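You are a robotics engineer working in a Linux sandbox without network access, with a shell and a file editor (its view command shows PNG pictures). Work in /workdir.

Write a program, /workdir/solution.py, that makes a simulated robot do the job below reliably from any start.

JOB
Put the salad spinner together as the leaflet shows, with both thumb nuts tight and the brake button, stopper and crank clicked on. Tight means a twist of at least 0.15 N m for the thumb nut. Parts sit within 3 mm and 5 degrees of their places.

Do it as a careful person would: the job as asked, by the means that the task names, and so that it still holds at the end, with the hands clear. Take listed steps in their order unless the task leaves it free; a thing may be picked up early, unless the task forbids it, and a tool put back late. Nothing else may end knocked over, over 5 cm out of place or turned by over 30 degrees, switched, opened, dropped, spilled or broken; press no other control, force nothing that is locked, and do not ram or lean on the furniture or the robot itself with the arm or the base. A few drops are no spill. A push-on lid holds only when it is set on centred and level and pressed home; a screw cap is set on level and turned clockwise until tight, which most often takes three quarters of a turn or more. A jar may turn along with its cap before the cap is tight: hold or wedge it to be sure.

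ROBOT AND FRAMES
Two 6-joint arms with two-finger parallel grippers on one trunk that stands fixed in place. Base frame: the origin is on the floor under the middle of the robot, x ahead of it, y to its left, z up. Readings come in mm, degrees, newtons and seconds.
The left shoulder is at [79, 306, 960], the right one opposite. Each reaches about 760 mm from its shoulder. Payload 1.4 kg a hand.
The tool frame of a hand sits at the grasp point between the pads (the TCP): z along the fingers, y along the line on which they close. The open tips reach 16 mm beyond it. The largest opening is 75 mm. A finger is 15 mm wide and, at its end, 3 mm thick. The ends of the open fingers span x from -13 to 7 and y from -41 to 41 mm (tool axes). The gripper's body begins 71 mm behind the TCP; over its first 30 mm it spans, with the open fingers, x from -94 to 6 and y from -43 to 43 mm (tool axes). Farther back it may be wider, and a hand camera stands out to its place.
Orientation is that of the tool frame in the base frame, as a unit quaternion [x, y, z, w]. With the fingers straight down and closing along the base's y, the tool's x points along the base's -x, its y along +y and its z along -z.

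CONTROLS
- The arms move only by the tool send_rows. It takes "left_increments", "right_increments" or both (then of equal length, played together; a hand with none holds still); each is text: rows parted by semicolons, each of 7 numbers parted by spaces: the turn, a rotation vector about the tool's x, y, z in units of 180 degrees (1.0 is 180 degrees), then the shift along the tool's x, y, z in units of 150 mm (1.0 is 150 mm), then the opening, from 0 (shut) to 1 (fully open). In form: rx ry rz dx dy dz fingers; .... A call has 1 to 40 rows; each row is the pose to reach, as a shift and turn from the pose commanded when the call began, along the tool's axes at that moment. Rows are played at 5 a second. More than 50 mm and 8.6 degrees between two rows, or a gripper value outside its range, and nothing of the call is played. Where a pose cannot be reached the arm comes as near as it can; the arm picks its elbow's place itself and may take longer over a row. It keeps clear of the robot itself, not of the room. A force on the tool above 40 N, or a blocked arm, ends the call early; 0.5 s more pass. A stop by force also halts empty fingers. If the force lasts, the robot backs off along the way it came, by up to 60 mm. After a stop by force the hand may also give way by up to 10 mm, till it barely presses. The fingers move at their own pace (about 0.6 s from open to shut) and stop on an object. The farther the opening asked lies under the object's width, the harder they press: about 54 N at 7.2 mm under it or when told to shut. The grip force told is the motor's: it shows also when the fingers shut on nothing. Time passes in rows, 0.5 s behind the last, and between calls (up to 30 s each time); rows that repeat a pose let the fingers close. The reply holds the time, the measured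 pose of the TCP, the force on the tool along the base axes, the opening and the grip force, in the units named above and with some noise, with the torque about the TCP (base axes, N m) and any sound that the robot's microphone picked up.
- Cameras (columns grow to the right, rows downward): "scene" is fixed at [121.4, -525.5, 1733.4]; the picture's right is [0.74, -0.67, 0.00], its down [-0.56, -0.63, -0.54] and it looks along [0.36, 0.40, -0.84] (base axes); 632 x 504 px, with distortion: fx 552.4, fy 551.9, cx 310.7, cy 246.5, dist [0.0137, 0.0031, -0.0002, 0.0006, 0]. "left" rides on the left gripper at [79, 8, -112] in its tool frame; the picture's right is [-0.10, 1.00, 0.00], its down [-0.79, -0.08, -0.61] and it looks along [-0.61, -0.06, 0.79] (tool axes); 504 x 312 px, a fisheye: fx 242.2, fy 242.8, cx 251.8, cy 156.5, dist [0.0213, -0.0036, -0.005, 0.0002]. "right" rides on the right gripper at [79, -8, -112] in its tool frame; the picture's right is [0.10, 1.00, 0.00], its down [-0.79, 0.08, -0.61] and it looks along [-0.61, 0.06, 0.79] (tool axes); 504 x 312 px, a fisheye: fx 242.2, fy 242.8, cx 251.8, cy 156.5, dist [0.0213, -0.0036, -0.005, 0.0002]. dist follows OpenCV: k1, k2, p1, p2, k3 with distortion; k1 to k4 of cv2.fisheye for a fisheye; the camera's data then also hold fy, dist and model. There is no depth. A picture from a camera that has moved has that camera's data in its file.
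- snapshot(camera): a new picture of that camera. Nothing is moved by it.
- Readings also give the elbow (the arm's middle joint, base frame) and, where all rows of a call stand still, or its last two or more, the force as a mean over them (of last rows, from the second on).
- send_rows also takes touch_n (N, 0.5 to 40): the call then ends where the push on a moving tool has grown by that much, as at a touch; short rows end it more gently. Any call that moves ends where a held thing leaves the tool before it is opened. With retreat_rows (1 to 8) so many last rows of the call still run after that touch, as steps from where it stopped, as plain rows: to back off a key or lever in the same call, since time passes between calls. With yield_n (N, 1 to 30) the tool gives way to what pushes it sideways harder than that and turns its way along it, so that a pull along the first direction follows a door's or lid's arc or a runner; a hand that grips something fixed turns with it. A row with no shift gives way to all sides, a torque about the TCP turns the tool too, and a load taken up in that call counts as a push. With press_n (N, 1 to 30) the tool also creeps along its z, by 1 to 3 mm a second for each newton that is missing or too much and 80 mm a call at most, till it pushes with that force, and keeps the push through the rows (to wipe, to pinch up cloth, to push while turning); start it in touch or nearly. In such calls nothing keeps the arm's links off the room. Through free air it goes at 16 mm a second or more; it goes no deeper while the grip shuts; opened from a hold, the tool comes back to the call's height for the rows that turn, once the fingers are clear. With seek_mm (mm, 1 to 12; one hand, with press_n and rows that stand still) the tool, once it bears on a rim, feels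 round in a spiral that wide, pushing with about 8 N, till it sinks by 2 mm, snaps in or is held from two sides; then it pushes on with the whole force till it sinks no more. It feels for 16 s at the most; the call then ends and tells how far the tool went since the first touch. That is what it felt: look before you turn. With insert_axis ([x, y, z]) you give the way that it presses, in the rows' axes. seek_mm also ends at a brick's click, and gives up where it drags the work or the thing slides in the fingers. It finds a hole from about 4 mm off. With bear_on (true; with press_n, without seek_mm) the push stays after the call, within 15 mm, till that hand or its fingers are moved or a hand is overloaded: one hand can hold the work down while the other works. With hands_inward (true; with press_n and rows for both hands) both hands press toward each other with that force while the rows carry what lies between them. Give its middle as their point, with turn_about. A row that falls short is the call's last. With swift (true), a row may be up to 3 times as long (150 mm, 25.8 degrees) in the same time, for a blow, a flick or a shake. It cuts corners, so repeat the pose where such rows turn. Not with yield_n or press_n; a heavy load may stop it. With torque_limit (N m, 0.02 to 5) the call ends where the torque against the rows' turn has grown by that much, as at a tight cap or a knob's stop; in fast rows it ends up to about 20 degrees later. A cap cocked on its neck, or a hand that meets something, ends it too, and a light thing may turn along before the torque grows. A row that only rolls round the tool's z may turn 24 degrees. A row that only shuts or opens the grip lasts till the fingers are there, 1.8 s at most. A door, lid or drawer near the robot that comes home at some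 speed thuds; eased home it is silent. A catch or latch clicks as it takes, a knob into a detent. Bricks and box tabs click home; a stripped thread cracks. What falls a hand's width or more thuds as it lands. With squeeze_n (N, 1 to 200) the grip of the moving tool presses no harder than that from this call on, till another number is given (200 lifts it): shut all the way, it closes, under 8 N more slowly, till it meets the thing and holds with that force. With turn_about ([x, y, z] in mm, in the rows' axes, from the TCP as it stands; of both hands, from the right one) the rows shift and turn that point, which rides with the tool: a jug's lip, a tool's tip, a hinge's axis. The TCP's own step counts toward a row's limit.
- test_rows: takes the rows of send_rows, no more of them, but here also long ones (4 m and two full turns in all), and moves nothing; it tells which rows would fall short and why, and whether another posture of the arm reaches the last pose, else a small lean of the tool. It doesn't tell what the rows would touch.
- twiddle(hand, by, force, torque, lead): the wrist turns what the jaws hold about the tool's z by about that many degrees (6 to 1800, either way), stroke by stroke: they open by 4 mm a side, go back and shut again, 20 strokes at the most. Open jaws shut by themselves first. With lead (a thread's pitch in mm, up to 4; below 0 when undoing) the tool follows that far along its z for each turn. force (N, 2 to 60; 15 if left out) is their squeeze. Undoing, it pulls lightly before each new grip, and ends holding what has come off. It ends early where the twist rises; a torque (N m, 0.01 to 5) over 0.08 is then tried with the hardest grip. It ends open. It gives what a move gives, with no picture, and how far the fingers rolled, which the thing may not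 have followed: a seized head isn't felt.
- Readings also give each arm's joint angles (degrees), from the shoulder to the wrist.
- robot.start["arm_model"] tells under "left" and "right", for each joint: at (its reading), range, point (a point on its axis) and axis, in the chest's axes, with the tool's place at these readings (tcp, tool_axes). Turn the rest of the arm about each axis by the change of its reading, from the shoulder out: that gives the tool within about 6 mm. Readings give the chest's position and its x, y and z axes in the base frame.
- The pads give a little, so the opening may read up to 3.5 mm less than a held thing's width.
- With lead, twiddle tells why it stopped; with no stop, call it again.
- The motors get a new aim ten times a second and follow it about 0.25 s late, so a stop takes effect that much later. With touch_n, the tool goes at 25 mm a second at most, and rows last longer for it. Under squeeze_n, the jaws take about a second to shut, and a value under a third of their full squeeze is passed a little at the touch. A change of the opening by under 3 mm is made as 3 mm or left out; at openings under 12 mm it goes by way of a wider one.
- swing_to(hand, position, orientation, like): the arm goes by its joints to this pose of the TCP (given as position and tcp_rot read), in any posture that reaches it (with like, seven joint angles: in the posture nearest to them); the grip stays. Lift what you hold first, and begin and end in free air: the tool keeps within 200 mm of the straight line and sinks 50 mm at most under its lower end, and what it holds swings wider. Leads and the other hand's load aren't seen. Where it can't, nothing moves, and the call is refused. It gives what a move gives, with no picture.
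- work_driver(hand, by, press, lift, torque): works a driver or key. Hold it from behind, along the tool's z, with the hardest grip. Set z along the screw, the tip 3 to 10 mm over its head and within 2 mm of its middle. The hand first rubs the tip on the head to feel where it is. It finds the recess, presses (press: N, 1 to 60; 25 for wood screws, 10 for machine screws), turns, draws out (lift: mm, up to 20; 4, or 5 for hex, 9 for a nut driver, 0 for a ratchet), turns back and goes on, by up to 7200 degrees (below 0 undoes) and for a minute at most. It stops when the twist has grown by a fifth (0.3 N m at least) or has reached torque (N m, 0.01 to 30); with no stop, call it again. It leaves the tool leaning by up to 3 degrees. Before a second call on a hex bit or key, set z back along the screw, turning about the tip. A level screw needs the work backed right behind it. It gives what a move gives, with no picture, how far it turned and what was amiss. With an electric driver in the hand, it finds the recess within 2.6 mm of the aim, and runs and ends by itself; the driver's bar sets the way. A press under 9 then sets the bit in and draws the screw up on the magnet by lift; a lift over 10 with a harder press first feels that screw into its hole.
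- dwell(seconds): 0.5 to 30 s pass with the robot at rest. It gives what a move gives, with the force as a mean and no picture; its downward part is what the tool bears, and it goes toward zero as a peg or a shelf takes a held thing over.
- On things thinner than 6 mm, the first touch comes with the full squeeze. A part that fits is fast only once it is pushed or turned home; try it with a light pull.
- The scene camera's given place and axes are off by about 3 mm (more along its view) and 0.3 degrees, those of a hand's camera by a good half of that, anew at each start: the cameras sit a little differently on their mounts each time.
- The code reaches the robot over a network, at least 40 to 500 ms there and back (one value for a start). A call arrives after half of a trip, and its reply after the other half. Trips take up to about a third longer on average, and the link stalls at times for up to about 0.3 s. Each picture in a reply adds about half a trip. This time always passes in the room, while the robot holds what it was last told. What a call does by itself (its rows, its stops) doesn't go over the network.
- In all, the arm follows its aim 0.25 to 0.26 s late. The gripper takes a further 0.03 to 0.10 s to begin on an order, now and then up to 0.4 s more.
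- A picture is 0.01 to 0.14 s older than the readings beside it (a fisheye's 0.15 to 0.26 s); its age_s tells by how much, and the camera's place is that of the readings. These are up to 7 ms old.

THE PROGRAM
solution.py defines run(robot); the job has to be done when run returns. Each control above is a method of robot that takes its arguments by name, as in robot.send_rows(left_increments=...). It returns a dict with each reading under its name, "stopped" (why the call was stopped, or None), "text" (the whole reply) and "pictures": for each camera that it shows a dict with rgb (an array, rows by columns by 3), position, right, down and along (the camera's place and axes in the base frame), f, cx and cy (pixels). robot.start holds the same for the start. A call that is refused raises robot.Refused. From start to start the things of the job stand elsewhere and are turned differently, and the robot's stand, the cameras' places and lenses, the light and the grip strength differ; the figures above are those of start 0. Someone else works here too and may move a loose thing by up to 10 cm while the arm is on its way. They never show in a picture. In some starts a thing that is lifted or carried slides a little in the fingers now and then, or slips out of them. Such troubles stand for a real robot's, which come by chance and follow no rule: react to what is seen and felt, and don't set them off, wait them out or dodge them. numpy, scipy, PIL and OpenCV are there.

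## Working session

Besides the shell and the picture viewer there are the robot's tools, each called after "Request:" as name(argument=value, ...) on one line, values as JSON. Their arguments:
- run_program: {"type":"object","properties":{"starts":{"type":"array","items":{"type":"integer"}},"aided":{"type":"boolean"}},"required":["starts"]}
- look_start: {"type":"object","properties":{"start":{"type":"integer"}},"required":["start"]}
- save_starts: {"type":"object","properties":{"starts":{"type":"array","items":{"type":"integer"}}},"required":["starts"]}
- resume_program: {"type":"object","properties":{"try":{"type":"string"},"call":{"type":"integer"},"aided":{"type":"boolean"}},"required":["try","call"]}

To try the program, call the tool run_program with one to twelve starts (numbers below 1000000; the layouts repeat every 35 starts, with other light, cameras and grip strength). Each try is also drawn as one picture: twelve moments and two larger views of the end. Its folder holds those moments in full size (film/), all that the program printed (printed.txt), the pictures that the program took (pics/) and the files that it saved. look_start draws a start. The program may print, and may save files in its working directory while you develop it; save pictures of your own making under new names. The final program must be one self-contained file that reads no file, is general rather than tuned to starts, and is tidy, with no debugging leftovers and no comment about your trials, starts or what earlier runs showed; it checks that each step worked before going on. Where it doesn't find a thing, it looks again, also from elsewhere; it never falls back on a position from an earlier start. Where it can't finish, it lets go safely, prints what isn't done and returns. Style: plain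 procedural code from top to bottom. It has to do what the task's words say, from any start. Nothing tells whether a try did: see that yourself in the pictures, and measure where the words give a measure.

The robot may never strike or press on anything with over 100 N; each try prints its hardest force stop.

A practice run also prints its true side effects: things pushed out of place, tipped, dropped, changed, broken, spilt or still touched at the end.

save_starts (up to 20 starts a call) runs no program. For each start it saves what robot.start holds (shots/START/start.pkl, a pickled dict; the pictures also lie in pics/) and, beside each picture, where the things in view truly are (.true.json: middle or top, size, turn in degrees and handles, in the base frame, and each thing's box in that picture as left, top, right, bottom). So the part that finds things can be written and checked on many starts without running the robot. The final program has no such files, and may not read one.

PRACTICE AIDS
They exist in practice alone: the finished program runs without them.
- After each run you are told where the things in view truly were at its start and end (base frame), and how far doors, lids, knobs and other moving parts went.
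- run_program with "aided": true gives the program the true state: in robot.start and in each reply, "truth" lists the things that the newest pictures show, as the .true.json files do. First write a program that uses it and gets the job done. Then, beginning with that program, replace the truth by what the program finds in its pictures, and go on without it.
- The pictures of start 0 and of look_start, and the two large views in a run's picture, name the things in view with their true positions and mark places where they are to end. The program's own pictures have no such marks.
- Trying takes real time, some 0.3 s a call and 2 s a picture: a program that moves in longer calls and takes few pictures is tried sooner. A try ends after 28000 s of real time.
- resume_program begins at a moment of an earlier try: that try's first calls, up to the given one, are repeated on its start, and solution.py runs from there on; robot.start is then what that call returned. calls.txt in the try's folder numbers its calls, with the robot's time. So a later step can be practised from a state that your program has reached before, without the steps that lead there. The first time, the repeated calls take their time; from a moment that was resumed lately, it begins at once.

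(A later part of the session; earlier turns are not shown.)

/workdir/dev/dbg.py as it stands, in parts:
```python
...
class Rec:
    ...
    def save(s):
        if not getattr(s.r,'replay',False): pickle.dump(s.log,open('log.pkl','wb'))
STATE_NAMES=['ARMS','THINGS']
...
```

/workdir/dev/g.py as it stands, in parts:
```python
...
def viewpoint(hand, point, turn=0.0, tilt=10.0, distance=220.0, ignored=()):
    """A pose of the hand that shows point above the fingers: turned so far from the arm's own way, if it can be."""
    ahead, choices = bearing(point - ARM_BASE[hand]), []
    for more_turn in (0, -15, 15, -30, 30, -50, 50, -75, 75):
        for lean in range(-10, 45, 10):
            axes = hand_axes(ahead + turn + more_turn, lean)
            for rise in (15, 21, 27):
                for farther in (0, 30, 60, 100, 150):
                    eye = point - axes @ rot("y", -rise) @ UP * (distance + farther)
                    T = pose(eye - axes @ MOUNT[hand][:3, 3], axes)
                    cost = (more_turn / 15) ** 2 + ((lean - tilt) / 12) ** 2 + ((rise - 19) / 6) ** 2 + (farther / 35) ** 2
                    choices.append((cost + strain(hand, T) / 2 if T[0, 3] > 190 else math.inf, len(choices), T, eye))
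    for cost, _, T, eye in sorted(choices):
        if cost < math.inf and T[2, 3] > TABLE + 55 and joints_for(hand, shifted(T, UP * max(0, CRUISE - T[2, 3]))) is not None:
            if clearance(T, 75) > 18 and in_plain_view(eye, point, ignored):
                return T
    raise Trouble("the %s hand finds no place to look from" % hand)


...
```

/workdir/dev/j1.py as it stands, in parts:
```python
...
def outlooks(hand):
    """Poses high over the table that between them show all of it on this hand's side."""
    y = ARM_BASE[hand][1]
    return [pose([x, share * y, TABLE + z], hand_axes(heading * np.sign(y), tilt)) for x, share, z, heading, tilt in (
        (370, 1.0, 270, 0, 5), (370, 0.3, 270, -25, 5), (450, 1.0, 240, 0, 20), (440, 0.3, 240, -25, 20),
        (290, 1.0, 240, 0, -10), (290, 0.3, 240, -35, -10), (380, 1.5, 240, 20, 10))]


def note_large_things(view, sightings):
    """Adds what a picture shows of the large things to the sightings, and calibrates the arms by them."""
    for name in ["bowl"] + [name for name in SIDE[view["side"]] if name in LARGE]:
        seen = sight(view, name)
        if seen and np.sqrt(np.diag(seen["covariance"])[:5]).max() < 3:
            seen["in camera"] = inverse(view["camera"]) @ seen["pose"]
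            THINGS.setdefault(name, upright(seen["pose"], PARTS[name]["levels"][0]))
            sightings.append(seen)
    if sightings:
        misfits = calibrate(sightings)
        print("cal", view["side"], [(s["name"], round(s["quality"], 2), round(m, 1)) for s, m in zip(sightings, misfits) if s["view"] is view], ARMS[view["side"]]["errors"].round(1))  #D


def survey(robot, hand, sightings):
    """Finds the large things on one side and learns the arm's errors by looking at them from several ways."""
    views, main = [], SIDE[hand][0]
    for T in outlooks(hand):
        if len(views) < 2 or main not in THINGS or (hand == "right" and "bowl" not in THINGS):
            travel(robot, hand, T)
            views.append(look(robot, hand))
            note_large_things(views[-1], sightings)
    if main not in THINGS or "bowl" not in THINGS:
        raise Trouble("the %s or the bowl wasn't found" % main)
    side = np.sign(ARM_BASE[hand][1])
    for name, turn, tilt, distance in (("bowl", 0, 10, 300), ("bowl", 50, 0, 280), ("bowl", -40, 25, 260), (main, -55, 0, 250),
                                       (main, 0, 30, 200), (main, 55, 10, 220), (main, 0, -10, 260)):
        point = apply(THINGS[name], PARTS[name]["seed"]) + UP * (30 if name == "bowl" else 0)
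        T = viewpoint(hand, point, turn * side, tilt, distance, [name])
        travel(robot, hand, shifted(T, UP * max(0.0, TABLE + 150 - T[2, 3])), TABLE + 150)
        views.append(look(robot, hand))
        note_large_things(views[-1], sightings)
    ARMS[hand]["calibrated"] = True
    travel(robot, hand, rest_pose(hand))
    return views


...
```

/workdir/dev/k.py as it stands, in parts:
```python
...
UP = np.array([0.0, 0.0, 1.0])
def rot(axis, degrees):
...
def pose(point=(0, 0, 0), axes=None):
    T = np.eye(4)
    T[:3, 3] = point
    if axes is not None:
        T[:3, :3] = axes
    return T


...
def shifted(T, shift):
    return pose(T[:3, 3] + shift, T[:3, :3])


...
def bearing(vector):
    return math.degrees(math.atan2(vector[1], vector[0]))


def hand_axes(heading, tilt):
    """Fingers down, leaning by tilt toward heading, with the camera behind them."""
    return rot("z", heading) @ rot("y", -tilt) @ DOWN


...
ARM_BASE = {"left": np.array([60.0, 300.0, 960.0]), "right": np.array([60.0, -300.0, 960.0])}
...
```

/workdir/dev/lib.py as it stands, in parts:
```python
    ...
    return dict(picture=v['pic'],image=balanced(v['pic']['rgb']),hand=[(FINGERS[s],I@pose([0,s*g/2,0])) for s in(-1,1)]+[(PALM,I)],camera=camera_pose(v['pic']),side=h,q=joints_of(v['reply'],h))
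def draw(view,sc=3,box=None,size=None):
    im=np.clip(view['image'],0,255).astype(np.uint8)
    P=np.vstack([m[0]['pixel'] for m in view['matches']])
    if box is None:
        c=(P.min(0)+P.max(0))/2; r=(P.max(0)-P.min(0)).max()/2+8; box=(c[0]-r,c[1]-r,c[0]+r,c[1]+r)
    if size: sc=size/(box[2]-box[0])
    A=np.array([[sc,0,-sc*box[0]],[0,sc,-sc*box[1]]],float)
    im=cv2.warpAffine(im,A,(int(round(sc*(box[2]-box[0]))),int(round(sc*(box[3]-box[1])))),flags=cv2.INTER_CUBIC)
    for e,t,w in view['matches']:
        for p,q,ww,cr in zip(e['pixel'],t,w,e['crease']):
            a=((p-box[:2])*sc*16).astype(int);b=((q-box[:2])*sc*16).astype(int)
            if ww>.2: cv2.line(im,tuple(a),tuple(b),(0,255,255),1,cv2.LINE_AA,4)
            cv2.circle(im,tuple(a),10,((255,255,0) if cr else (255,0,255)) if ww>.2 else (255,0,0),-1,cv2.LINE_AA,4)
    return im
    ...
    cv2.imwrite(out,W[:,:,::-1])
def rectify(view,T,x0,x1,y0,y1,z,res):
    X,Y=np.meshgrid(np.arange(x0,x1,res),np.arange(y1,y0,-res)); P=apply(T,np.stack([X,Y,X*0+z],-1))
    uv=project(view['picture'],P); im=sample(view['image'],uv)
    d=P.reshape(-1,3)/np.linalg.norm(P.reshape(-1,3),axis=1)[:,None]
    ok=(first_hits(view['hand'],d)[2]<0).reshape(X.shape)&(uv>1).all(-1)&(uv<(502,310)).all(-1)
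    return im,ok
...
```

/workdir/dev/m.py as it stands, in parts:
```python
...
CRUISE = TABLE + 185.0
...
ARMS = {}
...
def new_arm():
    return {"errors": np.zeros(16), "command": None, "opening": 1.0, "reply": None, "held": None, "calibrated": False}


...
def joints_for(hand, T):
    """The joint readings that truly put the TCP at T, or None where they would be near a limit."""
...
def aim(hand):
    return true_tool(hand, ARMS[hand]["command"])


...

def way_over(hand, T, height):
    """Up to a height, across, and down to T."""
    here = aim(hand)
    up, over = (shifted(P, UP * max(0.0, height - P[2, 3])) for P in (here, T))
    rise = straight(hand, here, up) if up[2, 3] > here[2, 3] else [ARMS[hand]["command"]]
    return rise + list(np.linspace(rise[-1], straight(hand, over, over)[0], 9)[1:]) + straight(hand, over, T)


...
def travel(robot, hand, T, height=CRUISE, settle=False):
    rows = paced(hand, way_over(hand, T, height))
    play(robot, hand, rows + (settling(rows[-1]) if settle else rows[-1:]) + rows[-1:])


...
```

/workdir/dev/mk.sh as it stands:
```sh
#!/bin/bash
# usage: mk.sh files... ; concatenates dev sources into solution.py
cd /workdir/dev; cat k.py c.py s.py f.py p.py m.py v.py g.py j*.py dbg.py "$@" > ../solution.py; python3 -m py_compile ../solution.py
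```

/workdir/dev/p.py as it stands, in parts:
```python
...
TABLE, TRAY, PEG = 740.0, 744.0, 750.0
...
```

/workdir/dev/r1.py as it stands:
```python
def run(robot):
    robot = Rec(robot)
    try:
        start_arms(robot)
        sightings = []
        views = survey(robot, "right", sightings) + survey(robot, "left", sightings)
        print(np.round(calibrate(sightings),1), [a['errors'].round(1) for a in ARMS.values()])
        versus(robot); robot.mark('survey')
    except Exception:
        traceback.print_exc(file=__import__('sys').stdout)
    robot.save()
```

Request:
run_program(starts=[0,17,31], aided=true)

```text
start 0: the program ran to its end; ended at 4 s after 4 calls; force stops 0; side effects: none; picture: runs/008_start0/film.png
truly, at the start (base frame, mm): spinner bowl middle [457.0, -131.0, 790.0], turned 178.0 degrees; spinner basket middle [624.0, 194.0, 792.0], turned -92.0 degrees; spinner lid middle [608.0, -388.0, 758.0], turned -97.0 degrees; yellow pinion middle [500.0, 234.0, 755.0], turned -92.0 degrees; blue idler gear middle [497.0, 164.0, 755.0], turned -92.0 degrees; white drive gear middle [494.0, 79.0, 766.0], turned -92.0 degrees; gear cover middle [619.0, 52.0, 753.0], turned -92.0 degrees; brake spring middle [620.0, -186.0, 753.0], turned 48.0 degrees; thumb nut middle [575.0, -531.0, 758.0], turned -97.0 degrees; thumb nut middle [517.0, -524.0, 758.0], turned -97.0 degrees; crank wheel middle [647.0, -540.0, 761.0], turned -97.0 degrees; brake button middle [475.0, -423.0, 754.0], turned -97.0 degrees; rinse stopper middle [468.0, -480.0, 754.0], turned -97.0 degrees; first spinner tray middle [576.0, 136.0, 748.0], turned -92.0 degrees
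truly, at the end (base frame, mm): spinner bowl middle [457.0, -131.0, 790.0], turned 178.0 degrees; spinner basket middle [624.0, 194.0, 792.0], turned -92.0 degrees; spinner lid middle [608.0, -388.0, 758.0], turned -97.0 degrees; yellow pinion middle [500.0, 234.0, 755.0], turned -92.0 degrees; blue idler gear middle [497.0, 164.0, 755.0], turned -92.0 degrees; white drive gear middle [494.0, 79.0, 766.0], turned -92.0 degrees; gear cover middle [619.0, 52.0, 753.0], turned -92.0 degrees; brake spring middle [620.0, -186.0, 753.0], turned 48.0 degrees; thumb nut middle [575.0, -531.0, 758.0], turned -97.0 degrees; thumb nut middle [517.0, -524.0, 758.0], turned -97.0 degrees; crank wheel middle [647.0, -540.0, 761.0], turned -97.0 degrees; brake button middle [475.0, -423.0, 754.0], turned -97.0 degrees; rinse stopper middle [468.0, -480.0, 754.0], turned -97.0 degrees; second spinner tray middle [575.0, -430.0, 747.0], turned -97.0 degrees
cal right [('bowl', 0.8, 1.3), ('lid', 0.73, 1.2)] [ 0.  -0.7 -0.6 -0.3 -1.4  0.2 -0.  -0.  -0.   0.  -0.  -0.   0.  -0.   0.   0.3]
Traceback (most recent call last):
  File "solution.py", line 926, in run
    views = survey(robot, "right", sightings) + survey(robot, "left", sightings)
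            ~~~~~~^^^^^^^^^^^^^^^^^^^^^^^^^^^
  File "solution.py", line 857, in survey
    travel(robot, hand, T)
    ~~~~~~^^^^^^^^^^^^^^^^
  File "solution.py", line 551, in travel
    rows = paced(hand, way_over(hand, T, height))
                       ~~~~~~~~^^^^^^^^^^^^^^^^^
  File "solution.py", line 542, in way_over
    return rise + list(np.linspace(rise[-1], straight(hand, over, over)[0], 9)[1:]) + straight(hand, over, T)
                                             ~~~~~~~~^^^^^^^^^^^^^^^^^^
  File "solution.py", line 523, in straight
    raise Trouble("the %s arm can't reach its aim" % hand)
<run_path>.Trouble: the right arm can't reach its aim

start 17: the program ran to its end; ended at 5 s after 4 calls; force stops 0; side effects: none; picture: runs/008_start17/film.png
truly, at the start (base frame, mm): spinner bowl middle [371.0, -36.0, 790.0], turned -17.0 degrees; spinner basket middle [446.0, 345.0, 792.0], turned -90.0 degrees; spinner lid middle [464.0, -277.0, 758.0], turned -88.0 degrees; yellow pinion middle [320.0, 380.0, 755.0], turned -90.0 degrees; blue idler gear middle [320.0, 310.0, 755.0], turned -90.0 degrees; white drive gear middle [320.0, 225.0, 766.0], turned -90.0 degrees; gear cover middle [446.0, 203.0, 753.0], turned -90.0 degrees; brake spring middle [278.0, -183.0, 753.0], turned -123.0 degrees; thumb nut middle [453.0, -423.0, 758.0], turned -88.0 degrees; thumb nut middle [395.0, -425.0, 758.0], turned -88.0 degrees; crank wheel middle [526.0, -421.0, 761.0], turned -88.0 degrees; brake button middle [338.0, -332.0, 754.0], turned -88.0 degrees; rinse stopper middle [340.0, -389.0, 754.0], turned -88.0 degrees; second spinner tray middle [438.0, -324.0, 747.0], turned -88.0 degrees; first spinner tray middle [400.0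, 285.0, 748.0], turned -90.0 degrees
truly, at the end (base frame, mm): spinner bowl middle [371.0, -36.0, 790.0], turned -17.0 degrees; spinner basket middle [446.0, 345.0, 792.0], turned -90.0 degrees; spinner lid middle [464.0, -277.0, 758.0], turned -88.0 degrees; yellow pinion middle [320.0, 380.0, 755.0], turned -90.0 degrees; blue idler gear middle [320.0, 310.0, 755.0], turned -90.0 degrees; white drive gear middle [320.0, 225.0, 766.0], turned -90.0 degrees; gear cover middle [446.0, 203.0, 753.0], turned -90.0 degrees; brake spring middle [278.0, -183.0, 753.0], turned -123.0 degrees; thumb nut middle [453.0, -423.0, 758.0], turned -88.0 degrees; thumb nut middle [395.0, -425.0, 758.0], turned -88.0 degrees; crank wheel middle [526.0, -421.0, 761.0], turned -88.0 degrees; brake button middle [338.0, -332.0, 754.0], turned -88.0 degrees; rinse stopper middle [340.0, -389.0, 754.0], turned -88.0 degrees; second spinner tray middle [438.0, -324.0, 747.0], turned -88.0 degrees; first spinner tray middle [400.0, 285.0, 748.0], turned -90.0 degrees; green napkin middle [571.0, 558.0, 757.0], its own corners [[652.0, 619.0, 741.0], [596.0, 518.0, 741.0], [578.0, 412.0, 741.0], [459.0, 639.0, 741.0]], 40% lying open
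cal right [('bowl', 0.89, 1.2), ('lid', 0.7, 0.8)] [ 0.  -0.1 -0.3 -1.1  0.  -0.   0.  -0.   0.1 -0.  -0.   0.   0.  -0.   0.  -0.7]
Traceback (most recent call last):
  File "solution.py", line 926, in run
    views = survey(robot, "right", sightings) + survey(robot, "left", sightings)
            ~~~~~~^^^^^^^^^^^^^^^^^^^^^^^^^^^
  File "solution.py", line 857, in survey
    travel(robot, hand, T)
    ~~~~~~^^^^^^^^^^^^^^^^
  File "solution.py", line 551, in travel
    rows = paced(hand, way_over(hand, T, height))
                       ~~~~~~~~^^^^^^^^^^^^^^^^^
  File "solution.py", line 542, in way_over
    return rise + list(np.linspace(rise[-1], straight(hand, over, over)[0], 9)[1:]) + straight(hand, over, T)
                                             ~~~~~~~~^^^^^^^^^^^^^^^^^^
  File "solution.py", line 523, in straight
    raise Trouble("the %s arm can't reach its aim" % hand)
<run_path>.Trouble: the right arm can't reach its aim

start 31: the program ran to its end; ended at 4 s after 4 calls; force stops 0; side effects: none; picture: runs/008_start31/film.png
truly, at the start (base frame, mm): spinner bowl middle [598.0, 43.0, 790.0], turned 76.0 degrees; spinner basket middle [583.0, 399.0, 792.0], turned -89.0 degrees; spinner lid middle [597.0, -210.0, 758.0], turned -76.0 degrees; yellow pinion middle [457.0, 432.0, 755.0], turned -89.0 degrees; blue idler gear middle [458.0, 362.0, 755.0], turned -89.0 degrees; white drive gear middle [459.0, 277.0, 766.0], turned -89.0 degrees; gear cover middle [586.0, 257.0, 753.0], turned -89.0 degrees; brake spring middle [422.0, -35.0, 753.0], turned 81.0 degrees; thumb nut middle [617.0, -356.0, 758.0], turned -76.0 degrees; thumb nut middle [561.0, -370.0, 758.0], turned -76.0 degrees; crank wheel middle [688.0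, -338.0, 761.0], turned -76.0 degrees; brake button middle [485.0, -290.0, 754.0], turned -76.0 degrees; rinse stopper middle [499.0, -346.0, 754.0], turned -76.0 degrees; first spinner tray middle [538.0, 338.0, 748.0], turned -89.0 degrees; second spinner tray middle [581.0, -261.0, 747.0], turned -76.0 degrees
truly, at the end (base frame, mm): spinner bowl middle [598.0, 43.0, 790.0], turned 76.0 degrees; spinner basket middle [583.0, 399.0, 792.0], turned -89.0 degrees; spinner lid middle [597.0, -210.0, 758.0], turned -76.0 degrees; yellow pinion middle [457.0, 432.0, 755.0], turned -89.0 degrees; blue idler gear middle [458.0, 362.0, 755.0], turned -89.0 degrees; white drive gear middle [459.0, 277.0, 766.0], turned -89.0 degrees; gear cover middle [586.0, 257.0, 753.0], turned -89.0 degrees; brake spring middle [422.0, -35.0, 753.0], turned 81.0 degrees; thumb nut middle [617.0, -356.0, 758.0], turned -76.0 degrees; thumb nut middle [561.0, -370.0, 758.0], turned -76.0 degrees; crank wheel middle [688.0, -338.0, 761.0], turned -76.0 degrees; brake button middle [485.0, -290.0, 754.0], turned -76.0 degrees; rinse stopper middle [499.0, -346.0, 754.0], turned -76.0 degrees; second spinner tray middle [581.0, -261.0, 747.0], turned -76.0 degrees; first spinner tray middle [538.0, 338.0, 748.0], turned -89.0 degrees
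cal right [('lid', 0.62, 0.1)] [ 0.  -0.2 -0.4 -0.9 -0.1  0.   0.   0.   0.1  0.  -0.  -0.   0.  -0.   0.  -0.5]
Traceback (most recent call last):
  File "solution.py", line 926, in run
    views = survey(robot, "right", sightings) + survey(robot, "left", sightings)
            ~~~~~~^^^^^^^^^^^^^^^^^^^^^^^^^^^
  File "solution.py", line 857, in survey
    travel(robot, hand, T)
    ~~~~~~^^^^^^^^^^^^^^^^
  File "solution.py", line 551, in travel
    rows = paced(hand, way_over(hand, T, height))
                       ~~~~~~~~^^^^^^^^^^^^^^^^^
  File "solution.py", line 542, in way_over
    return rise + list(np.linspace(rise[-1], straight(hand, over, over)[0], 9)[1:]) + straight(hand, over, T)
                                             ~~~~~~~~^^^^^^^^^^^^^^^^^^
  File "solution.py", line 523, in straight
    raise Trouble("the %s arm can't reach its aim" % hand)
<run_path>.Trouble: the right arm can't reach its aim
```

```bash
cd /workdir/dev; cat > sol.py <<'E'
import os,sys
D=os.path.dirname(os.path.abspath(__file__))
import glob
for f in ['k.py','c.py','s.py','f.py','p.py','m.py','v.py','g.py']+sorted(os.path.basename(x) for x in glob.glob(D+'/j*.py'))+['dbg.py']:
    exec(compile(open(D+'/'+f).read(),f,'exec'))
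del print
for h in ('left','right'): ARMS[h]=new_arm()
_s=open(D+'/lib.py').read(); exec(_s[_s.index('def draw'):_s.index('def rectify')])
E
cat >> dbg.py <<'E'
import builtins,sys
OUT=[]
def print(*a,**k):
    OUT.append(' '.join(str(x) for x in a))
    if getattr(builtins,'ECHO',False): builtins.print(*a)
def finish(robot):
    robot.save()
    if not getattr(robot.r,'replay',False): open('out.txt','w').write('\n'.join(OUT)+'\n')
    builtins.print('\n'.join(l[:300] for l in OUT[-1:]))
E
cat > t14.py <<'E'
from sol import *
for roll in (0,45,90):
  print('roll',roll,' z=',list(range(750,1030,35)))
  for t in (-10,0,10,20,30,40):
    row=[]
    for z in range(750,1030,35):
        ok=[r for r in range(100,760,5) if joints_for('right',pose([60+r,-300,z],hand_axes(roll,t))) is not None]
        row.append('%3d-%3d'%(min(ok),max(ok)) if ok else '   -   ')
    print('%3d'%t,*row)
E
python3 t14.py
```

```text
roll 0  z= [750, 785, 820, 855, 890, 925, 960, 995]
-10 100-445 100-445 100-435 100-415 100-395 100-365 100-315    -   
  0 100-485 100-485 100-480 100-470 100-455 100-430 100-395 100-345
 10 110-530 100-525 100-520 100-510 100-500 100-485 100-465 100-430
 20 150-570 130-570 100-565 100-555 100-545 100-530 100-515 100-490
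 30 195-615 180-610 130-605 100-600 100-590 100-575 100-560 100-540
 40 235-650 230-650 205-645 115-640 100-630 100-620 100-605 100-590
roll 45  z= [750, 785, 820, 855, 890, 925, 960, 995]
-10 100-470 100-465 100-455 100-445 100-420 100-395 100-350 155-265
  0 100-500 100-495 100-490 100-480 100-465 100-440 100-410 110-360
 10 110-530 100-525 100-520 100-510 100-500 100-485 100-460 100-425
 20 135-560 115-555 100-550 100-540 100-530 100-515 100-500 100-475
 30 160-590 140-585 100-580 100-570 100-560 100-550 100-530 105-510
 40 180-615 160-615 100-610 100-605 100-595 100-580 110-565 125-545
roll 90  z= [750, 785, 820, 855, 890, 925, 960, 995]
-10 100-525 100-520 100-515 100-510 100-495 100-470 100-440 145-385
  0 100-530 100-525 100-520 100-510 100-495 100-470 100-440 140-390
 10 110-530 100-525 100-520 100-510 100-495 100-470 100-435 145-385
 20 105-530 100-525 100-520 100-510 100-490 100-465 115-430 175-370
 30 110-525 110-520 110-515 110-505 110-485 110-460 145-420 220-345
 40 200-520 200-515 200-510 200-495 200-475 200-440 200-390    -   
```

```bash
cd /workdir/dev; python3 - <<'E'
s=open('m.py').read()
s=s.replace('''def way_over(hand, T, height):
    """Up to a height, across, and down to T."""
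    here = aim(hand)
    up, over = (shifted(P, UP * max(0.0, height - P[2, 3])) for P in (here, T))
''','''def raised(hand, T, height):
    """T brought up to a height, and toward the arm's base as far as the reach there asks for."""
    T = shifted(T, UP * max(0.0, height - T[2, 3]))
    inward = rot("z", bearing(ARM_BASE[hand] - T[:3, 3]))[:, 0]
    return next((P for P in (shifted(T, inward * pull) for pull in range(0, 120, 8)) if joints_for(hand, P) is not None), T)


def way_over(hand, T, height):
    """Up to a height, across, and down to T."""
    here = aim(hand)
    up, over = raised(hand, here, height), raised(hand, T, height)
''')
open('m.py','w').write(s)
s=open('g.py').read()
s=s.replace(" and joints_for(hand, shifted(T, UP * max(0, CRUISE - T[2, 3]))) is not None","")
open('g.py','w').write(s)
s=open('j1.py').read()
a=s.index('    y = ARM_BASE'); b=s.index('def note_large')
s=s[:a]+'''    poses = []
    for inward, radius, height, tilt in ((0, 310, 260, 5), (38, 340, 250, 5), (0, 390, 230, 20), (32, 430, 230, 20),
                                         (0, 230, 220, -10), (50, 290, 210, -10), (-28, 350, 230, 10)):
        heading = -inward * np.sign(ARM_BASE[hand][1])
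        point = np.r_[ARM_BASE[hand][:2], TABLE + height] + radius * rot("z", heading)[:, 0]
        poses.append(raised(hand, pose(point, hand_axes(heading, tilt)), 0))
    return poses


'''+s[b:]
s=s.replace("travel(robot, hand, shifted(T, UP * max(0.0, TABLE + 150 - T[2, 3])), TABLE + 150)","travel(robot, hand, raised(hand, T, TABLE + 140), TABLE + 140)")
open('j1.py','w').write(s)
s=open('r1.py').read()
s=s.replace("traceback.print_exc(file=__import__('sys').stdout)","print(traceback.format_exc()[-700:])").replace("robot.save()","finish(robot)")
open('r1.py','w').write(s)
E
./mk.sh r1.py
```

```text
(no output)
```

Request:
run_program(starts=[0,17,31], aided=true)

```text
start 0: the program ran to its end; ended at 70 s after 42 calls; force stops 0; side effects: none; picture: runs/009_start0/film.png
truly, at the start (base frame, mm): spinner bowl middle [457.0, -131.0, 790.0], turned 178.0 degrees; spinner basket middle [624.0, 194.0, 792.0], turned -92.0 degrees; spinner lid middle [608.0, -388.0, 758.0], turned -97.0 degrees; yellow pinion middle [500.0, 234.0, 755.0], turned -92.0 degrees; blue idler gear middle [497.0, 164.0, 755.0], turned -92.0 degrees; white drive gear middle [494.0, 79.0, 766.0], turned -92.0 degrees; gear cover middle [619.0, 52.0, 753.0], turned -92.0 degrees; brake spring middle [620.0, -186.0, 753.0], turned 48.0 degrees; thumb nut middle [575.0, -531.0, 758.0], turned -97.0 degrees; thumb nut middle [517.0, -524.0, 758.0], turned -97.0 degrees; crank wheel middle [647.0, -540.0, 761.0], turned -97.0 degrees; brake button middle [475.0, -423.0, 754.0], turned -97.0 degrees; rinse stopper middle [468.0, -480.0, 754.0], turned -97.0 degrees; first spinner tray middle [576.0, 136.0, 748.0], turned -92.0 degrees
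truly, at the end (base frame, mm): spinner bowl middle [457.0, -131.0, 790.0], turned 178.0 degrees; spinner basket middle [624.0, 194.0, 792.0], turned -92.0 degrees; spinner lid middle [608.0, -388.0, 758.0], turned -97.0 degrees; yellow pinion middle [500.0, 234.0, 755.0], turned -92.0 degrees; blue idler gear middle [497.0, 164.0, 755.0], turned -92.0 degrees; white drive gear middle [494.0, 79.0, 766.0], turned -92.0 degrees; gear cover middle [619.0, 52.0, 753.0], turned -92.0 degrees; brake spring middle [620.0, -186.0, 753.0], turned 48.0 degrees; thumb nut middle [575.0, -531.0, 758.0], turned -97.0 degrees; thumb nut middle [517.0, -524.0, 758.0], turned -97.0 degrees; crank wheel middle [647.0, -540.0, 761.0], turned -97.0 degrees; brake button middle [475.0, -423.0, 754.0], turned -97.0 degrees; rinse stopper middle [468.0, -480.0, 754.0], turned -97.0 degrees; second spinner tray middle [575.0, -430.0, 747.0], turned -97.0 degrees
== survey call 42 t 70.2

start 17: the program ran to its end; ended at 69 s after 40 calls; force stops 0; side effects: none; picture: runs/009_start17/film.png
truly, at the start (base frame, mm): spinner bowl middle [371.0, -36.0, 790.0], turned -17.0 degrees; spinner basket middle [446.0, 345.0, 792.0], turned -90.0 degrees; spinner lid middle [464.0, -277.0, 758.0], turned -88.0 degrees; yellow pinion middle [320.0, 380.0, 755.0], turned -90.0 degrees; blue idler gear middle [320.0, 310.0, 755.0], turned -90.0 degrees; white drive gear middle [320.0, 225.0, 766.0], turned -90.0 degrees; gear cover middle [446.0, 203.0, 753.0], turned -90.0 degrees; brake spring middle [278.0, -183.0, 753.0], turned -123.0 degrees; thumb nut middle [453.0, -423.0, 758.0], turned -88.0 degrees; thumb nut middle [395.0, -425.0, 758.0], turned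 -88.0 degrees; crank wheel middle [526.0, -421.0, 761.0], turned -88.0 degrees; brake button middle [338.0, -332.0, 754.0], turned -88.0 degrees; rinse stopper middle [340.0, -389.0, 754.0], turned -88.0 degrees; second spinner tray middle [438.0, -324.0, 747.0], turned -88.0 degrees; first spinner tray middle [400.0, 285.0, 748.0], turned -90.0 degrees
truly, at the end (base frame, mm): spinner bowl middle [371.0, -36.0, 790.0], turned -17.0 degrees; spinner basket middle [446.0, 345.0, 792.0], turned -90.0 degrees; spinner lid middle [464.0, -277.0, 758.0], turned -88.0 degrees; yellow pinion middle [320.0, 380.0, 755.0], turned -90.0 degrees; blue idler gear middle [320.0, 310.0, 755.0], turned -90.0 degrees; white drive gear middle [320.0, 225.0, 766.0], turned -90.0 degrees; gear cover middle [446.0, 203.0, 753.0], turned -90.0 degrees; brake spring middle [278.0, -183.0, 753.0], turned -123.0 degrees; thumb nut middle [453.0, -423.0, 758.0], turned -88.0 degrees; thumb nut middle [395.0, -425.0, 758.0], turned -88.0 degrees; crank wheel middle [526.0, -421.0, 761.0], turned -88.0 degrees; brake button middle [338.0, -332.0, 754.0], turned -88.0 degrees; rinse stopper middle [340.0, -389.0, 754.0], turned -88.0 degrees; first spinner tray middle [400.0, 285.0, 748.0], turned -90.0 degrees; second spinner tray middle [438.0, -324.0, 747.0], turned -88.0 degrees; green napkin middle [571.0, 558.0, 757.0], its own corners [[652.0, 619.0, 741.0], [596.0, 518.0, 741.0], [578.0, 412.0, 741.0], [459.0, 639.0, 741.0]], 40% lying open
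== survey call 40 t 68.9

start 31: the program ran to its end; ended at 24 s after 16 calls; force stops 0; side effects: none; picture: runs/009_start31/film.png
truly, at the start (base frame, mm): spinner bowl middle [598.0, 43.0, 790.0], turned 76.0 degrees; spinner basket middle [583.0, 399.0, 792.0], turned -89.0 degrees; spinner lid middle [597.0, -210.0, 758.0], turned -76.0 degrees; yellow pinion middle [457.0, 432.0, 755.0], turned -89.0 degrees; blue idler gear middle [458.0, 362.0, 755.0], turned -89.0 degrees; white drive gear middle [459.0, 277.0, 766.0], turned -89.0 degrees; gear cover middle [586.0, 257.0, 753.0], turned -89.0 degrees; brake spring middle [422.0, -35.0, 753.0], turned 81.0 degrees; thumb nut middle [617.0, -356.0, 758.0], turned -76.0 degrees; thumb nut middle [561.0, -370.0, 758.0], turned -76.0 degrees; crank wheel middle [688.0, -338.0, 761.0], turned -76.0 degrees; brake button middle [485.0, -290.0, 754.0], turned -76.0 degrees; rinse stopper middle [499.0, -346.0, 754.0], turned -76.0 degrees; first spinner tray middle [538.0, 338.0, 748.0], turned -89.0 degrees; second spinner tray middle [581.0, -261.0, 747.0], turned -76.0 degrees
truly, at the end (base frame, mm): spinner bowl middle [598.0, 43.0, 790.0], turned 76.0 degrees; spinner basket middle [583.0, 399.0, 792.0], turned -89.0 degrees; spinner lid middle [597.0, -210.0, 758.0], turned -76.0 degrees; yellow pinion middle [457.0, 432.0, 755.0], turned -89.0 degrees; blue idler gear middle [458.0, 362.0, 755.0], turned -89.0 degrees; white drive gear middle [459.0, 277.0, 766.0], turned -89.0 degrees; gear cover middle [586.0, 257.0, 753.0], turned -89.0 degrees; brake spring middle [422.0, -35.0, 753.0], turned 81.0 degrees; thumb nut middle [617.0, -356.0, 758.0], turned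 -76.0 degrees; thumb nut middle [561.0, -370.0, 758.0], turned -76.0 degrees; crank wheel middle [688.0, -338.0, 761.0], turned -76.0 degrees; brake button middle [485.0, -290.0, 754.0], turned -76.0 degrees; rinse stopper middle [499.0, -346.0, 754.0], turned -76.0 degrees; first spinner tray middle [538.0, 338.0, 748.0], turned -89.0 degrees; second spinner tray middle [581.0, -261.0, 747.0], turned -76.0 degrees
Traceback (most recent call last):
  File "solution.py", line 945, in run
    views = survey(robot, "right", sightings) + survey(robot, "left", sightings)
            ~~~~~~^^^^^^^^^^^^^^^^^^^^^^^^^^^
  File "solution.py", line 871, in survey
    raise Trouble("the %s or the bowl wasn't found" % mai
```

```bash
cd /workdir; for d in runs/009*; do echo $d; cut -c1-260 $d/out.txt | sed -n '1,2p;8,11p;17,$p'; done
```

```text
runs/009_start0
runs/009_start17
runs/009_start31cut: runs/009_start0/out.txt: No such file or directory
cut: runs/009_start17/out.txt: No such file or directory
cut: runs/009_start31/out.txt: No such file or directory
```

```bash
cd /workdir; ls runs/009_start0 runs/009_start0/* | head -30; find . -name out.txt
```

```text
runs/009_start0/calls.txt
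runs/009_start0/film.png
runs/009_start0/printed.txt
runs/009_start0/solution.py

runs/009_start0:
calls.txt
film
film.png
pics
printed.txt
solution.py

runs/009_start0/film:
00_0s.png
01_7s.png
02_13s.png
03_21s.png
04_27s.png
05_34s.png
06_39s.png
07_47s.png
08_54s.png
09_60s.png
10_65s.png
11_70s.png

runs/009_start0/pics:
000_left.json
000_left.png
```

```bash
cd /workdir/dev; sed -i "s/getattr(s.r,'replay',False)/getattr(builtins,'REPLAY',False)/; s/getattr(robot.r,'replay',False)/getattr(builtins,'REPLAY',False)/" dbg.py; ./mk.sh r1.py
```

```text
(no output)
```

Request:
run_program(starts=[0,31], aided=true)

```text
start 0: the program ran to its end; ended at 73 s after 44 calls; force stops 0; side effects: none; picture: runs/010_start0/film.png
truly, at the start (base frame, mm): spinner bowl middle [457.0, -131.0, 790.0], turned 178.0 degrees; spinner basket middle [624.0, 194.0, 792.0], turned -92.0 degrees; spinner lid middle [608.0, -388.0, 758.0], turned -97.0 degrees; yellow pinion middle [500.0, 234.0, 755.0], turned -92.0 degrees; blue idler gear middle [497.0, 164.0, 755.0], turned -92.0 degrees; white drive gear middle [494.0, 79.0, 766.0], turned -92.0 degrees; gear cover middle [619.0, 52.0, 753.0], turned -92.0 degrees; brake spring middle [620.0, -186.0, 753.0], turned 48.0 degrees; thumb nut middle [575.0, -531.0, 758.0], turned -97.0 degrees; thumb nut middle [517.0, -524.0, 758.0], turned -97.0 degrees; crank wheel middle [647.0, -540.0, 761.0], turned -97.0 degrees; brake button middle [475.0, -423.0, 754.0], turned -97.0 degrees; rinse stopper middle [468.0, -480.0, 754.0], turned -97.0 degrees; first spinner tray middle [576.0, 136.0, 748.0], turned -92.0 degrees
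truly, at the end (base frame, mm): spinner bowl middle [457.0, -131.0, 790.0], turned 178.0 degrees; spinner basket middle [587.0, 188.0, 792.0], turned -93.0 degrees; spinner lid middle [608.0, -388.0, 758.0], turned -97.0 degrees; yellow pinion middle [500.0, 234.0, 755.0], turned -92.0 degrees; blue idler gear middle [497.0, 164.0, 755.0], turned -92.0 degrees; white drive gear middle [494.0, 79.0, 766.0], turned -92.0 degrees; gear cover middle [619.0, 52.0, 753.0], turned -92.0 degrees; brake spring middle [620.0, -186.0, 753.0], turned 48.0 degrees; thumb nut middle [575.0, -531.0, 758.0], turned -97.0 degrees; thumb nut middle [517.0, -524.0, 758.0], turned -97.0 degrees; crank wheel middle [647.0, -540.0, 761.0], turned -97.0 degrees; brake button middle [475.0, -423.0, 754.0], turned -97.0 degrees; rinse stopper middle [468.0, -480.0, 754.0], turned -97.0 degrees; second spinner tray middle [575.0, -430.0, 747.0], turned -97.0 degrees
== survey call 44 t 72.8

start 31: the program ran to its end; ended at 24 s after 16 calls; force stops 0; side effects: none; picture: runs/010_start31/film.png
truly, at the start (base frame, mm): spinner bowl middle [598.0, 43.0, 790.0], turned 76.0 degrees; spinner basket middle [583.0, 399.0, 792.0], turned -89.0 degrees; spinner lid middle [597.0, -210.0, 758.0], turned -76.0 degrees; yellow pinion middle [457.0, 432.0, 755.0], turned -89.0 degrees; blue idler gear middle [458.0, 362.0, 755.0], turned -89.0 degrees; white drive gear middle [459.0, 277.0, 766.0], turned -89.0 degrees; gear cover middle [586.0, 257.0, 753.0], turned -89.0 degrees; brake spring middle [422.0, -35.0, 753.0], turned 81.0 degrees; thumb nut middle [617.0, -356.0, 758.0], turned -76.0 degrees; thumb nut middle [561.0, -370.0, 758.0], turned -76.0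 degrees; crank wheel middle [688.0, -338.0, 761.0], turned -76.0 degrees; brake button middle [485.0, -290.0, 754.0], turned -76.0 degrees; rinse stopper middle [499.0, -346.0, 754.0], turned -76.0 degrees; first spinner tray middle [538.0, 338.0, 748.0], turned -89.0 degrees; second spinner tray middle [581.0, -261.0, 747.0], turned -76.0 degrees
truly, at the end (base frame, mm): spinner bowl middle [598.0, 43.0, 790.0], turned 76.0 degrees; spinner basket middle [583.0, 399.0, 792.0], turned -89.0 degrees; spinner lid middle [597.0, -210.0, 758.0], turned -76.0 degrees; yellow pinion middle [457.0, 432.0, 755.0], turned -89.0 degrees; blue idler gear middle [458.0, 362.0, 755.0], turned -89.0 degrees; white drive gear middle [459.0, 277.0, 766.0], turned -89.0 degrees; gear cover middle [586.0, 257.0, 753.0], turned -89.0 degrees; brake spring middle [422.0, -35.0, 753.0], turned 81.0 degrees; thumb nut middle [617.0, -356.0, 758.0], turned -76.0 degrees; thumb nut middle [561.0, -370.0, 758.0], turned -76.0 degrees; crank wheel middle [688.0, -338.0, 761.0], turned -76.0 degrees; brake button middle [485.0, -290.0, 754.0], turned -76.0 degrees; rinse stopper middle [499.0, -346.0, 754.0], turned -76.0 degrees; first spinner tray middle [538.0, 338.0, 748.0], turned -89.0 degrees; second spinner tray middle [581.0, -261.0, 747.0], turned -76.0 degrees
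Traceback (most recent call last):
  File "solution.py", line 945, in run
    views = survey(robot, "right", sightings) + survey(robot, "left", sightings)
            ~~~~~~^^^^^^^^^^^^^^^^^^^^^^^^^^^
  File "solution.py", line 871, in survey
    raise Trouble("the %s or the bowl wasn't found" % mai
```

```bash
cd /workdir; for d in runs/010*; do echo $d; cut -c1-260 $d/out.txt; done
```

```text
runs/010_start0
cal right [('bowl', 0.82, 1.2), ('lid', 0.71, 1.5)] [ 0.  -0.7 -0.6 -0.2 -1.3  0.1 -0.  -0.  -0.1  0.  -0.  -0.   0.  -0.   0.   0.4]
cal right [('bowl', 0.79, 8.0)] [-0.  -2.1  0.6 -0.  -1.4  1.9  0.2 -0.1  0.1  0.  -0.  -0.  -0.  -0.  -0.  -0.7]
cal right [('bowl', 0.79, 4.1), ('lid', 0.64, 1.6)] [ 0.1 -1.  -0.5  0.4 -1.5  1.9  0.1 -0.2 -0.1  0.  -0.  -0.   0.  -0.  -0.   0.9]
cal right [('bowl', 0.88, 1.4), ('lid', 0.89, 1.0)] [ 0.  -0.8 -0.6  0.1 -1.6  1.8  1.1 -1.2 -0.3 -0.   0.  -0.   0.  -0.  -0.   1. ]
cal right [('bowl', 0.75, 2.3)] [ 0.1 -0.7  0.  -0.6 -1.6  2.   2.2 -0.5 -1.7 -0.1  0.  -0.   0.  -0.  -0.   3.5]
cal right [('bowl', 0.67, 3.2), ('lid', 0.84, 0.7)] [ 0.  -0.2 -0.3 -0.7 -1.6  2.2  2.5 -0.3 -1.9 -0.1 -0.1 -0.   0.  -0.   0.   4.7]
cal right [('lid', 0.86, 3.7)] [ 0.1 -0.3  0.4 -1.3 -1.6  2.4  2.5 -0.9 -2.5 -0.1 -0.1 -0.   0.  -0.   0.   6.6]
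cal right [('lid', 0.88, 2.1)] [ 0.1 -0.3  0.4 -1.2 -1.5  2.4  2.6 -1.  -3.5 -0.1 -0.1 -0.   0.1 -0.   0.   5.5]
cal right [('bowl', 0.75, 8.1), ('lid', 0.84, 1.9)] [ 0.2 -0.4  0.4 -1.2 -1.5  2.4  2.5 -0.9 -3.9 -0.1 -0.  -0.   0.1 -0.   0.   4.7]
cal left [] [0. 0. 0. 0. 0. 0. 0. 0. 0. 0. 0. 0. 0. 0. 0. 0.]
cal left [('bowl', 0.87, 1.7), ('basket', 0.86, 0.6)] [-0.4  0.1 -1.  -2.8  0.3  2.  -0.  -0.2  0.2 -0.  -0.  -0.   0.  -0.6 -1.5 -1.5]
cal left [('basket', 0.84, 1.2)] [-0.8 -1.  -0.1 -2.5  0.4  3.3 -0.1 -0.2  0.4 -0.  -0.  -0.   0.  -0.5 -0.3 -2.7]
cal left [('bowl', 0.71, 2.6), ('cover', 0.96, 1.3), ('basket', 0.9, 1.9)] [-0.9 -0.9 -0.  -2.8  0.5  3.3  1.  -0.9 -0.3 -0.  -0.1 -0.   0.  -0.4  0.9 -3.3]
cal left [('bowl', 0.83, 3.0), ('cover', 0.98, 0.9)] [-0.8 -0.4 -1.1 -2.2  0.4  3.1  2.2 -1.5 -0.6 -0.  -0.1 -0.   0.1 -0.4  0.7 -5.1]
cal left [('bowl', 0.84, 2.6), ('cover', 0.86, 0.9), ('basket', 0.8, 6.2)] [-0.9 -0.1 -1.  -2.4  0.3  3.2  2.  -0.3 -1.3 -0.2 -0.3 -0.   0.1 -0.5  0.7 -3. ]
cal left [('bowl', 0.84, 3.8)] [-1.  -0.3 -0.9 -2.4  0.4  3.2  1.1 -0.5 -0.8 -0.2 -0.2 -0.   0.1 -0.5  0.8 -3.6]
cal left [('bowl', 0.67, 3.0), ('cover', 0.75, 4.0), ('basket', 0.66, 46.4)] [-1.  -0.5 -0.7 -2.4  0.3  3.2  0.4 -0.8 -1.  -0.3 -0.3 -0.   0.1 -0.3  0.7 -4.3]
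cal left [('bowl', 0.68, 10.9), ('cover', 0.93, 3.1), ('basket', 0.69, 35.1)] [-1.  -0.4 -0.8 -2.3  0.3  3.1  0.  -0.8 -0.8 -0.3 -0.2 -0.   0.1 -0.4  0.7 -4.6]
cal left [('bowl', 0.88, 3.0), ('cover', 0.94, 1.6), ('basket', 0.83, 50.3)] [-1.1 -0.4 -1.  -2.2  0.3  3.1  0.2 -0.1 -1.  -0.2 -0.2 -0.   0.  -0.5  0.5 -5.3]
cal left [('bowl', 0.68, 6.6), ('cover', 0.93, 2.3), ('basket', 0.89, 50.1)] [-1.1 -0.5 -0.9 -2.2  0.3  3.1  0.2 -0.  -0.9 -0.2 -0.2 -0.   0.  -0.4  0.4 -5.3]
[ 2.9  2.1  9.3  4.2  2.7  1.8  1.3  2.1  3.4  0.9  3.9  1.9  8.1  1.9  3.5  1.4  2.8  4.2  2.   2.   3.2  3.2  4.1  2.1  7.3  3.5  2.3  2.8 44.1 10.9  2.7 34.2  2.8  1.7 49.9  6.6  2.2 50.1] [array([-1.1, -0.5, -0.9, -2.2,  0.3,  3.1,  0.2, -0. , -0.9, -0.2, 
vs truth: bowl [  7.3 -10.1   0. ] y-1.0; lid [  2.4 -14.    0. ] y-0.8; basket [50.7 -6.3  0. ]; cover [ 10.5 -13.    0. ] y-1.3
== survey call 44 t 72.8
runs/010_start31
cal right [('lid', 0.66, 0.1)] [-0.  -0.6 -0.5  0.1  0.  -0.  -0.   0.  -0.1 -0.   0.   0.   0.   0.  -0.   0.6]
cal right [('lid', 0.72, 2.1)] [ 0.  -0.5 -0.5 -0.1 -0.2  0.   0.2 -0.  -0.1  0.  -0.  -0.   0.  -0.  -0.   0.2]
cal right [('lid', 0.75, 2.2)] [-0.1 -0.7  0.9 -1.1 -0.4 -0.3  1.1 -1.1 -1.5 -0.  -0.1  0.   0.   0.  -0.   2.2]
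cal right [('lid', 0.75, 2.2)] [-0.2 -1.   1.  -1.  -0.3  0.1  1.2  0.1 -1.5  0.  -0.1 -0.   0.  -0.  -0.   1.5]
cal right [] [-0.2 -1.   1.  -1.  -0.3  0.1  1.2  0.1 -1.5  0.  -0.1 -0.   0.  -0.  -0.   1.5]
cal right [('lid', 0.72, 2.6)] [-0.2 -0.7  0.2 -0.4 -0.4  0.2  1.  -0.  -2.1  0.  -0.1 -0.   0.  -0.  -0.  -1.6]
cal right [('lid', 0.73, 3.7)] [-0.2 -0.6 -0.1 -0.2 -0.2  0.2  1.4 -0.5 -2.3 -0.  -0.1  0.   0.  -0.  -0.  -1.2]
Traceback (most recent call last):
  File "solution.py", line 945, in run
    views = survey(robot, "right", sightings) + survey(robot, "left", sightings)
            ~~~~~~^^^^^^^^^^^^^^^^^^^^^^^^^^^
  File "solution.py", line 871, in survey
    raise Trouble("the %s or the bowl wasn't found" % main)
<run_path>.Trouble: the lid or the bowl wasn't found
```

```bash
cd /workdir/dev; cat > pics.py <<'E'
import sys,glob,cv2,numpy as np
d=glob.glob('/workdir/runs/'+sys.argv[1]+'*')[0]; sel=eval(sys.argv[2]); cols=int(sys.argv[3]) if len(sys.argv)>3 else 3
F=sorted(f for f in glob.glob(d+'/pics/*.png') if not f.split('/')[-1].startswith('000'))
F=F[sel] if isinstance(sel,slice) else [f for f in F if int(f.split('/')[-1].split('_')[0]) in sel]
box=eval(sys.argv[4]) if len(sys.argv)>4 else (0,0,504,240,1)
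I=[]
for f in F:
    im=cv2.imread(f)[box[1]:box[3],box[0]:box[2]][::-1,::-1].copy(); im=cv2.resize(im,None,fx=box[4],fy=box[4],interpolation=cv2.INTER_CUBIC); cv2.putText(im,f.split('/')[-1][:5],(2,12),0,.45,(0,255,255)); I.append(im)
while len(I)%cols: I.append(I[0]*0)
cv2.imwrite('/tmp/a.png',np.vstack([np.hstack(I[i:i+cols]) for i in range(0,len(I),cols)]))
E
python3 pics.py 010_start31 "slice(0,6)"
```

```text
(no output)
```

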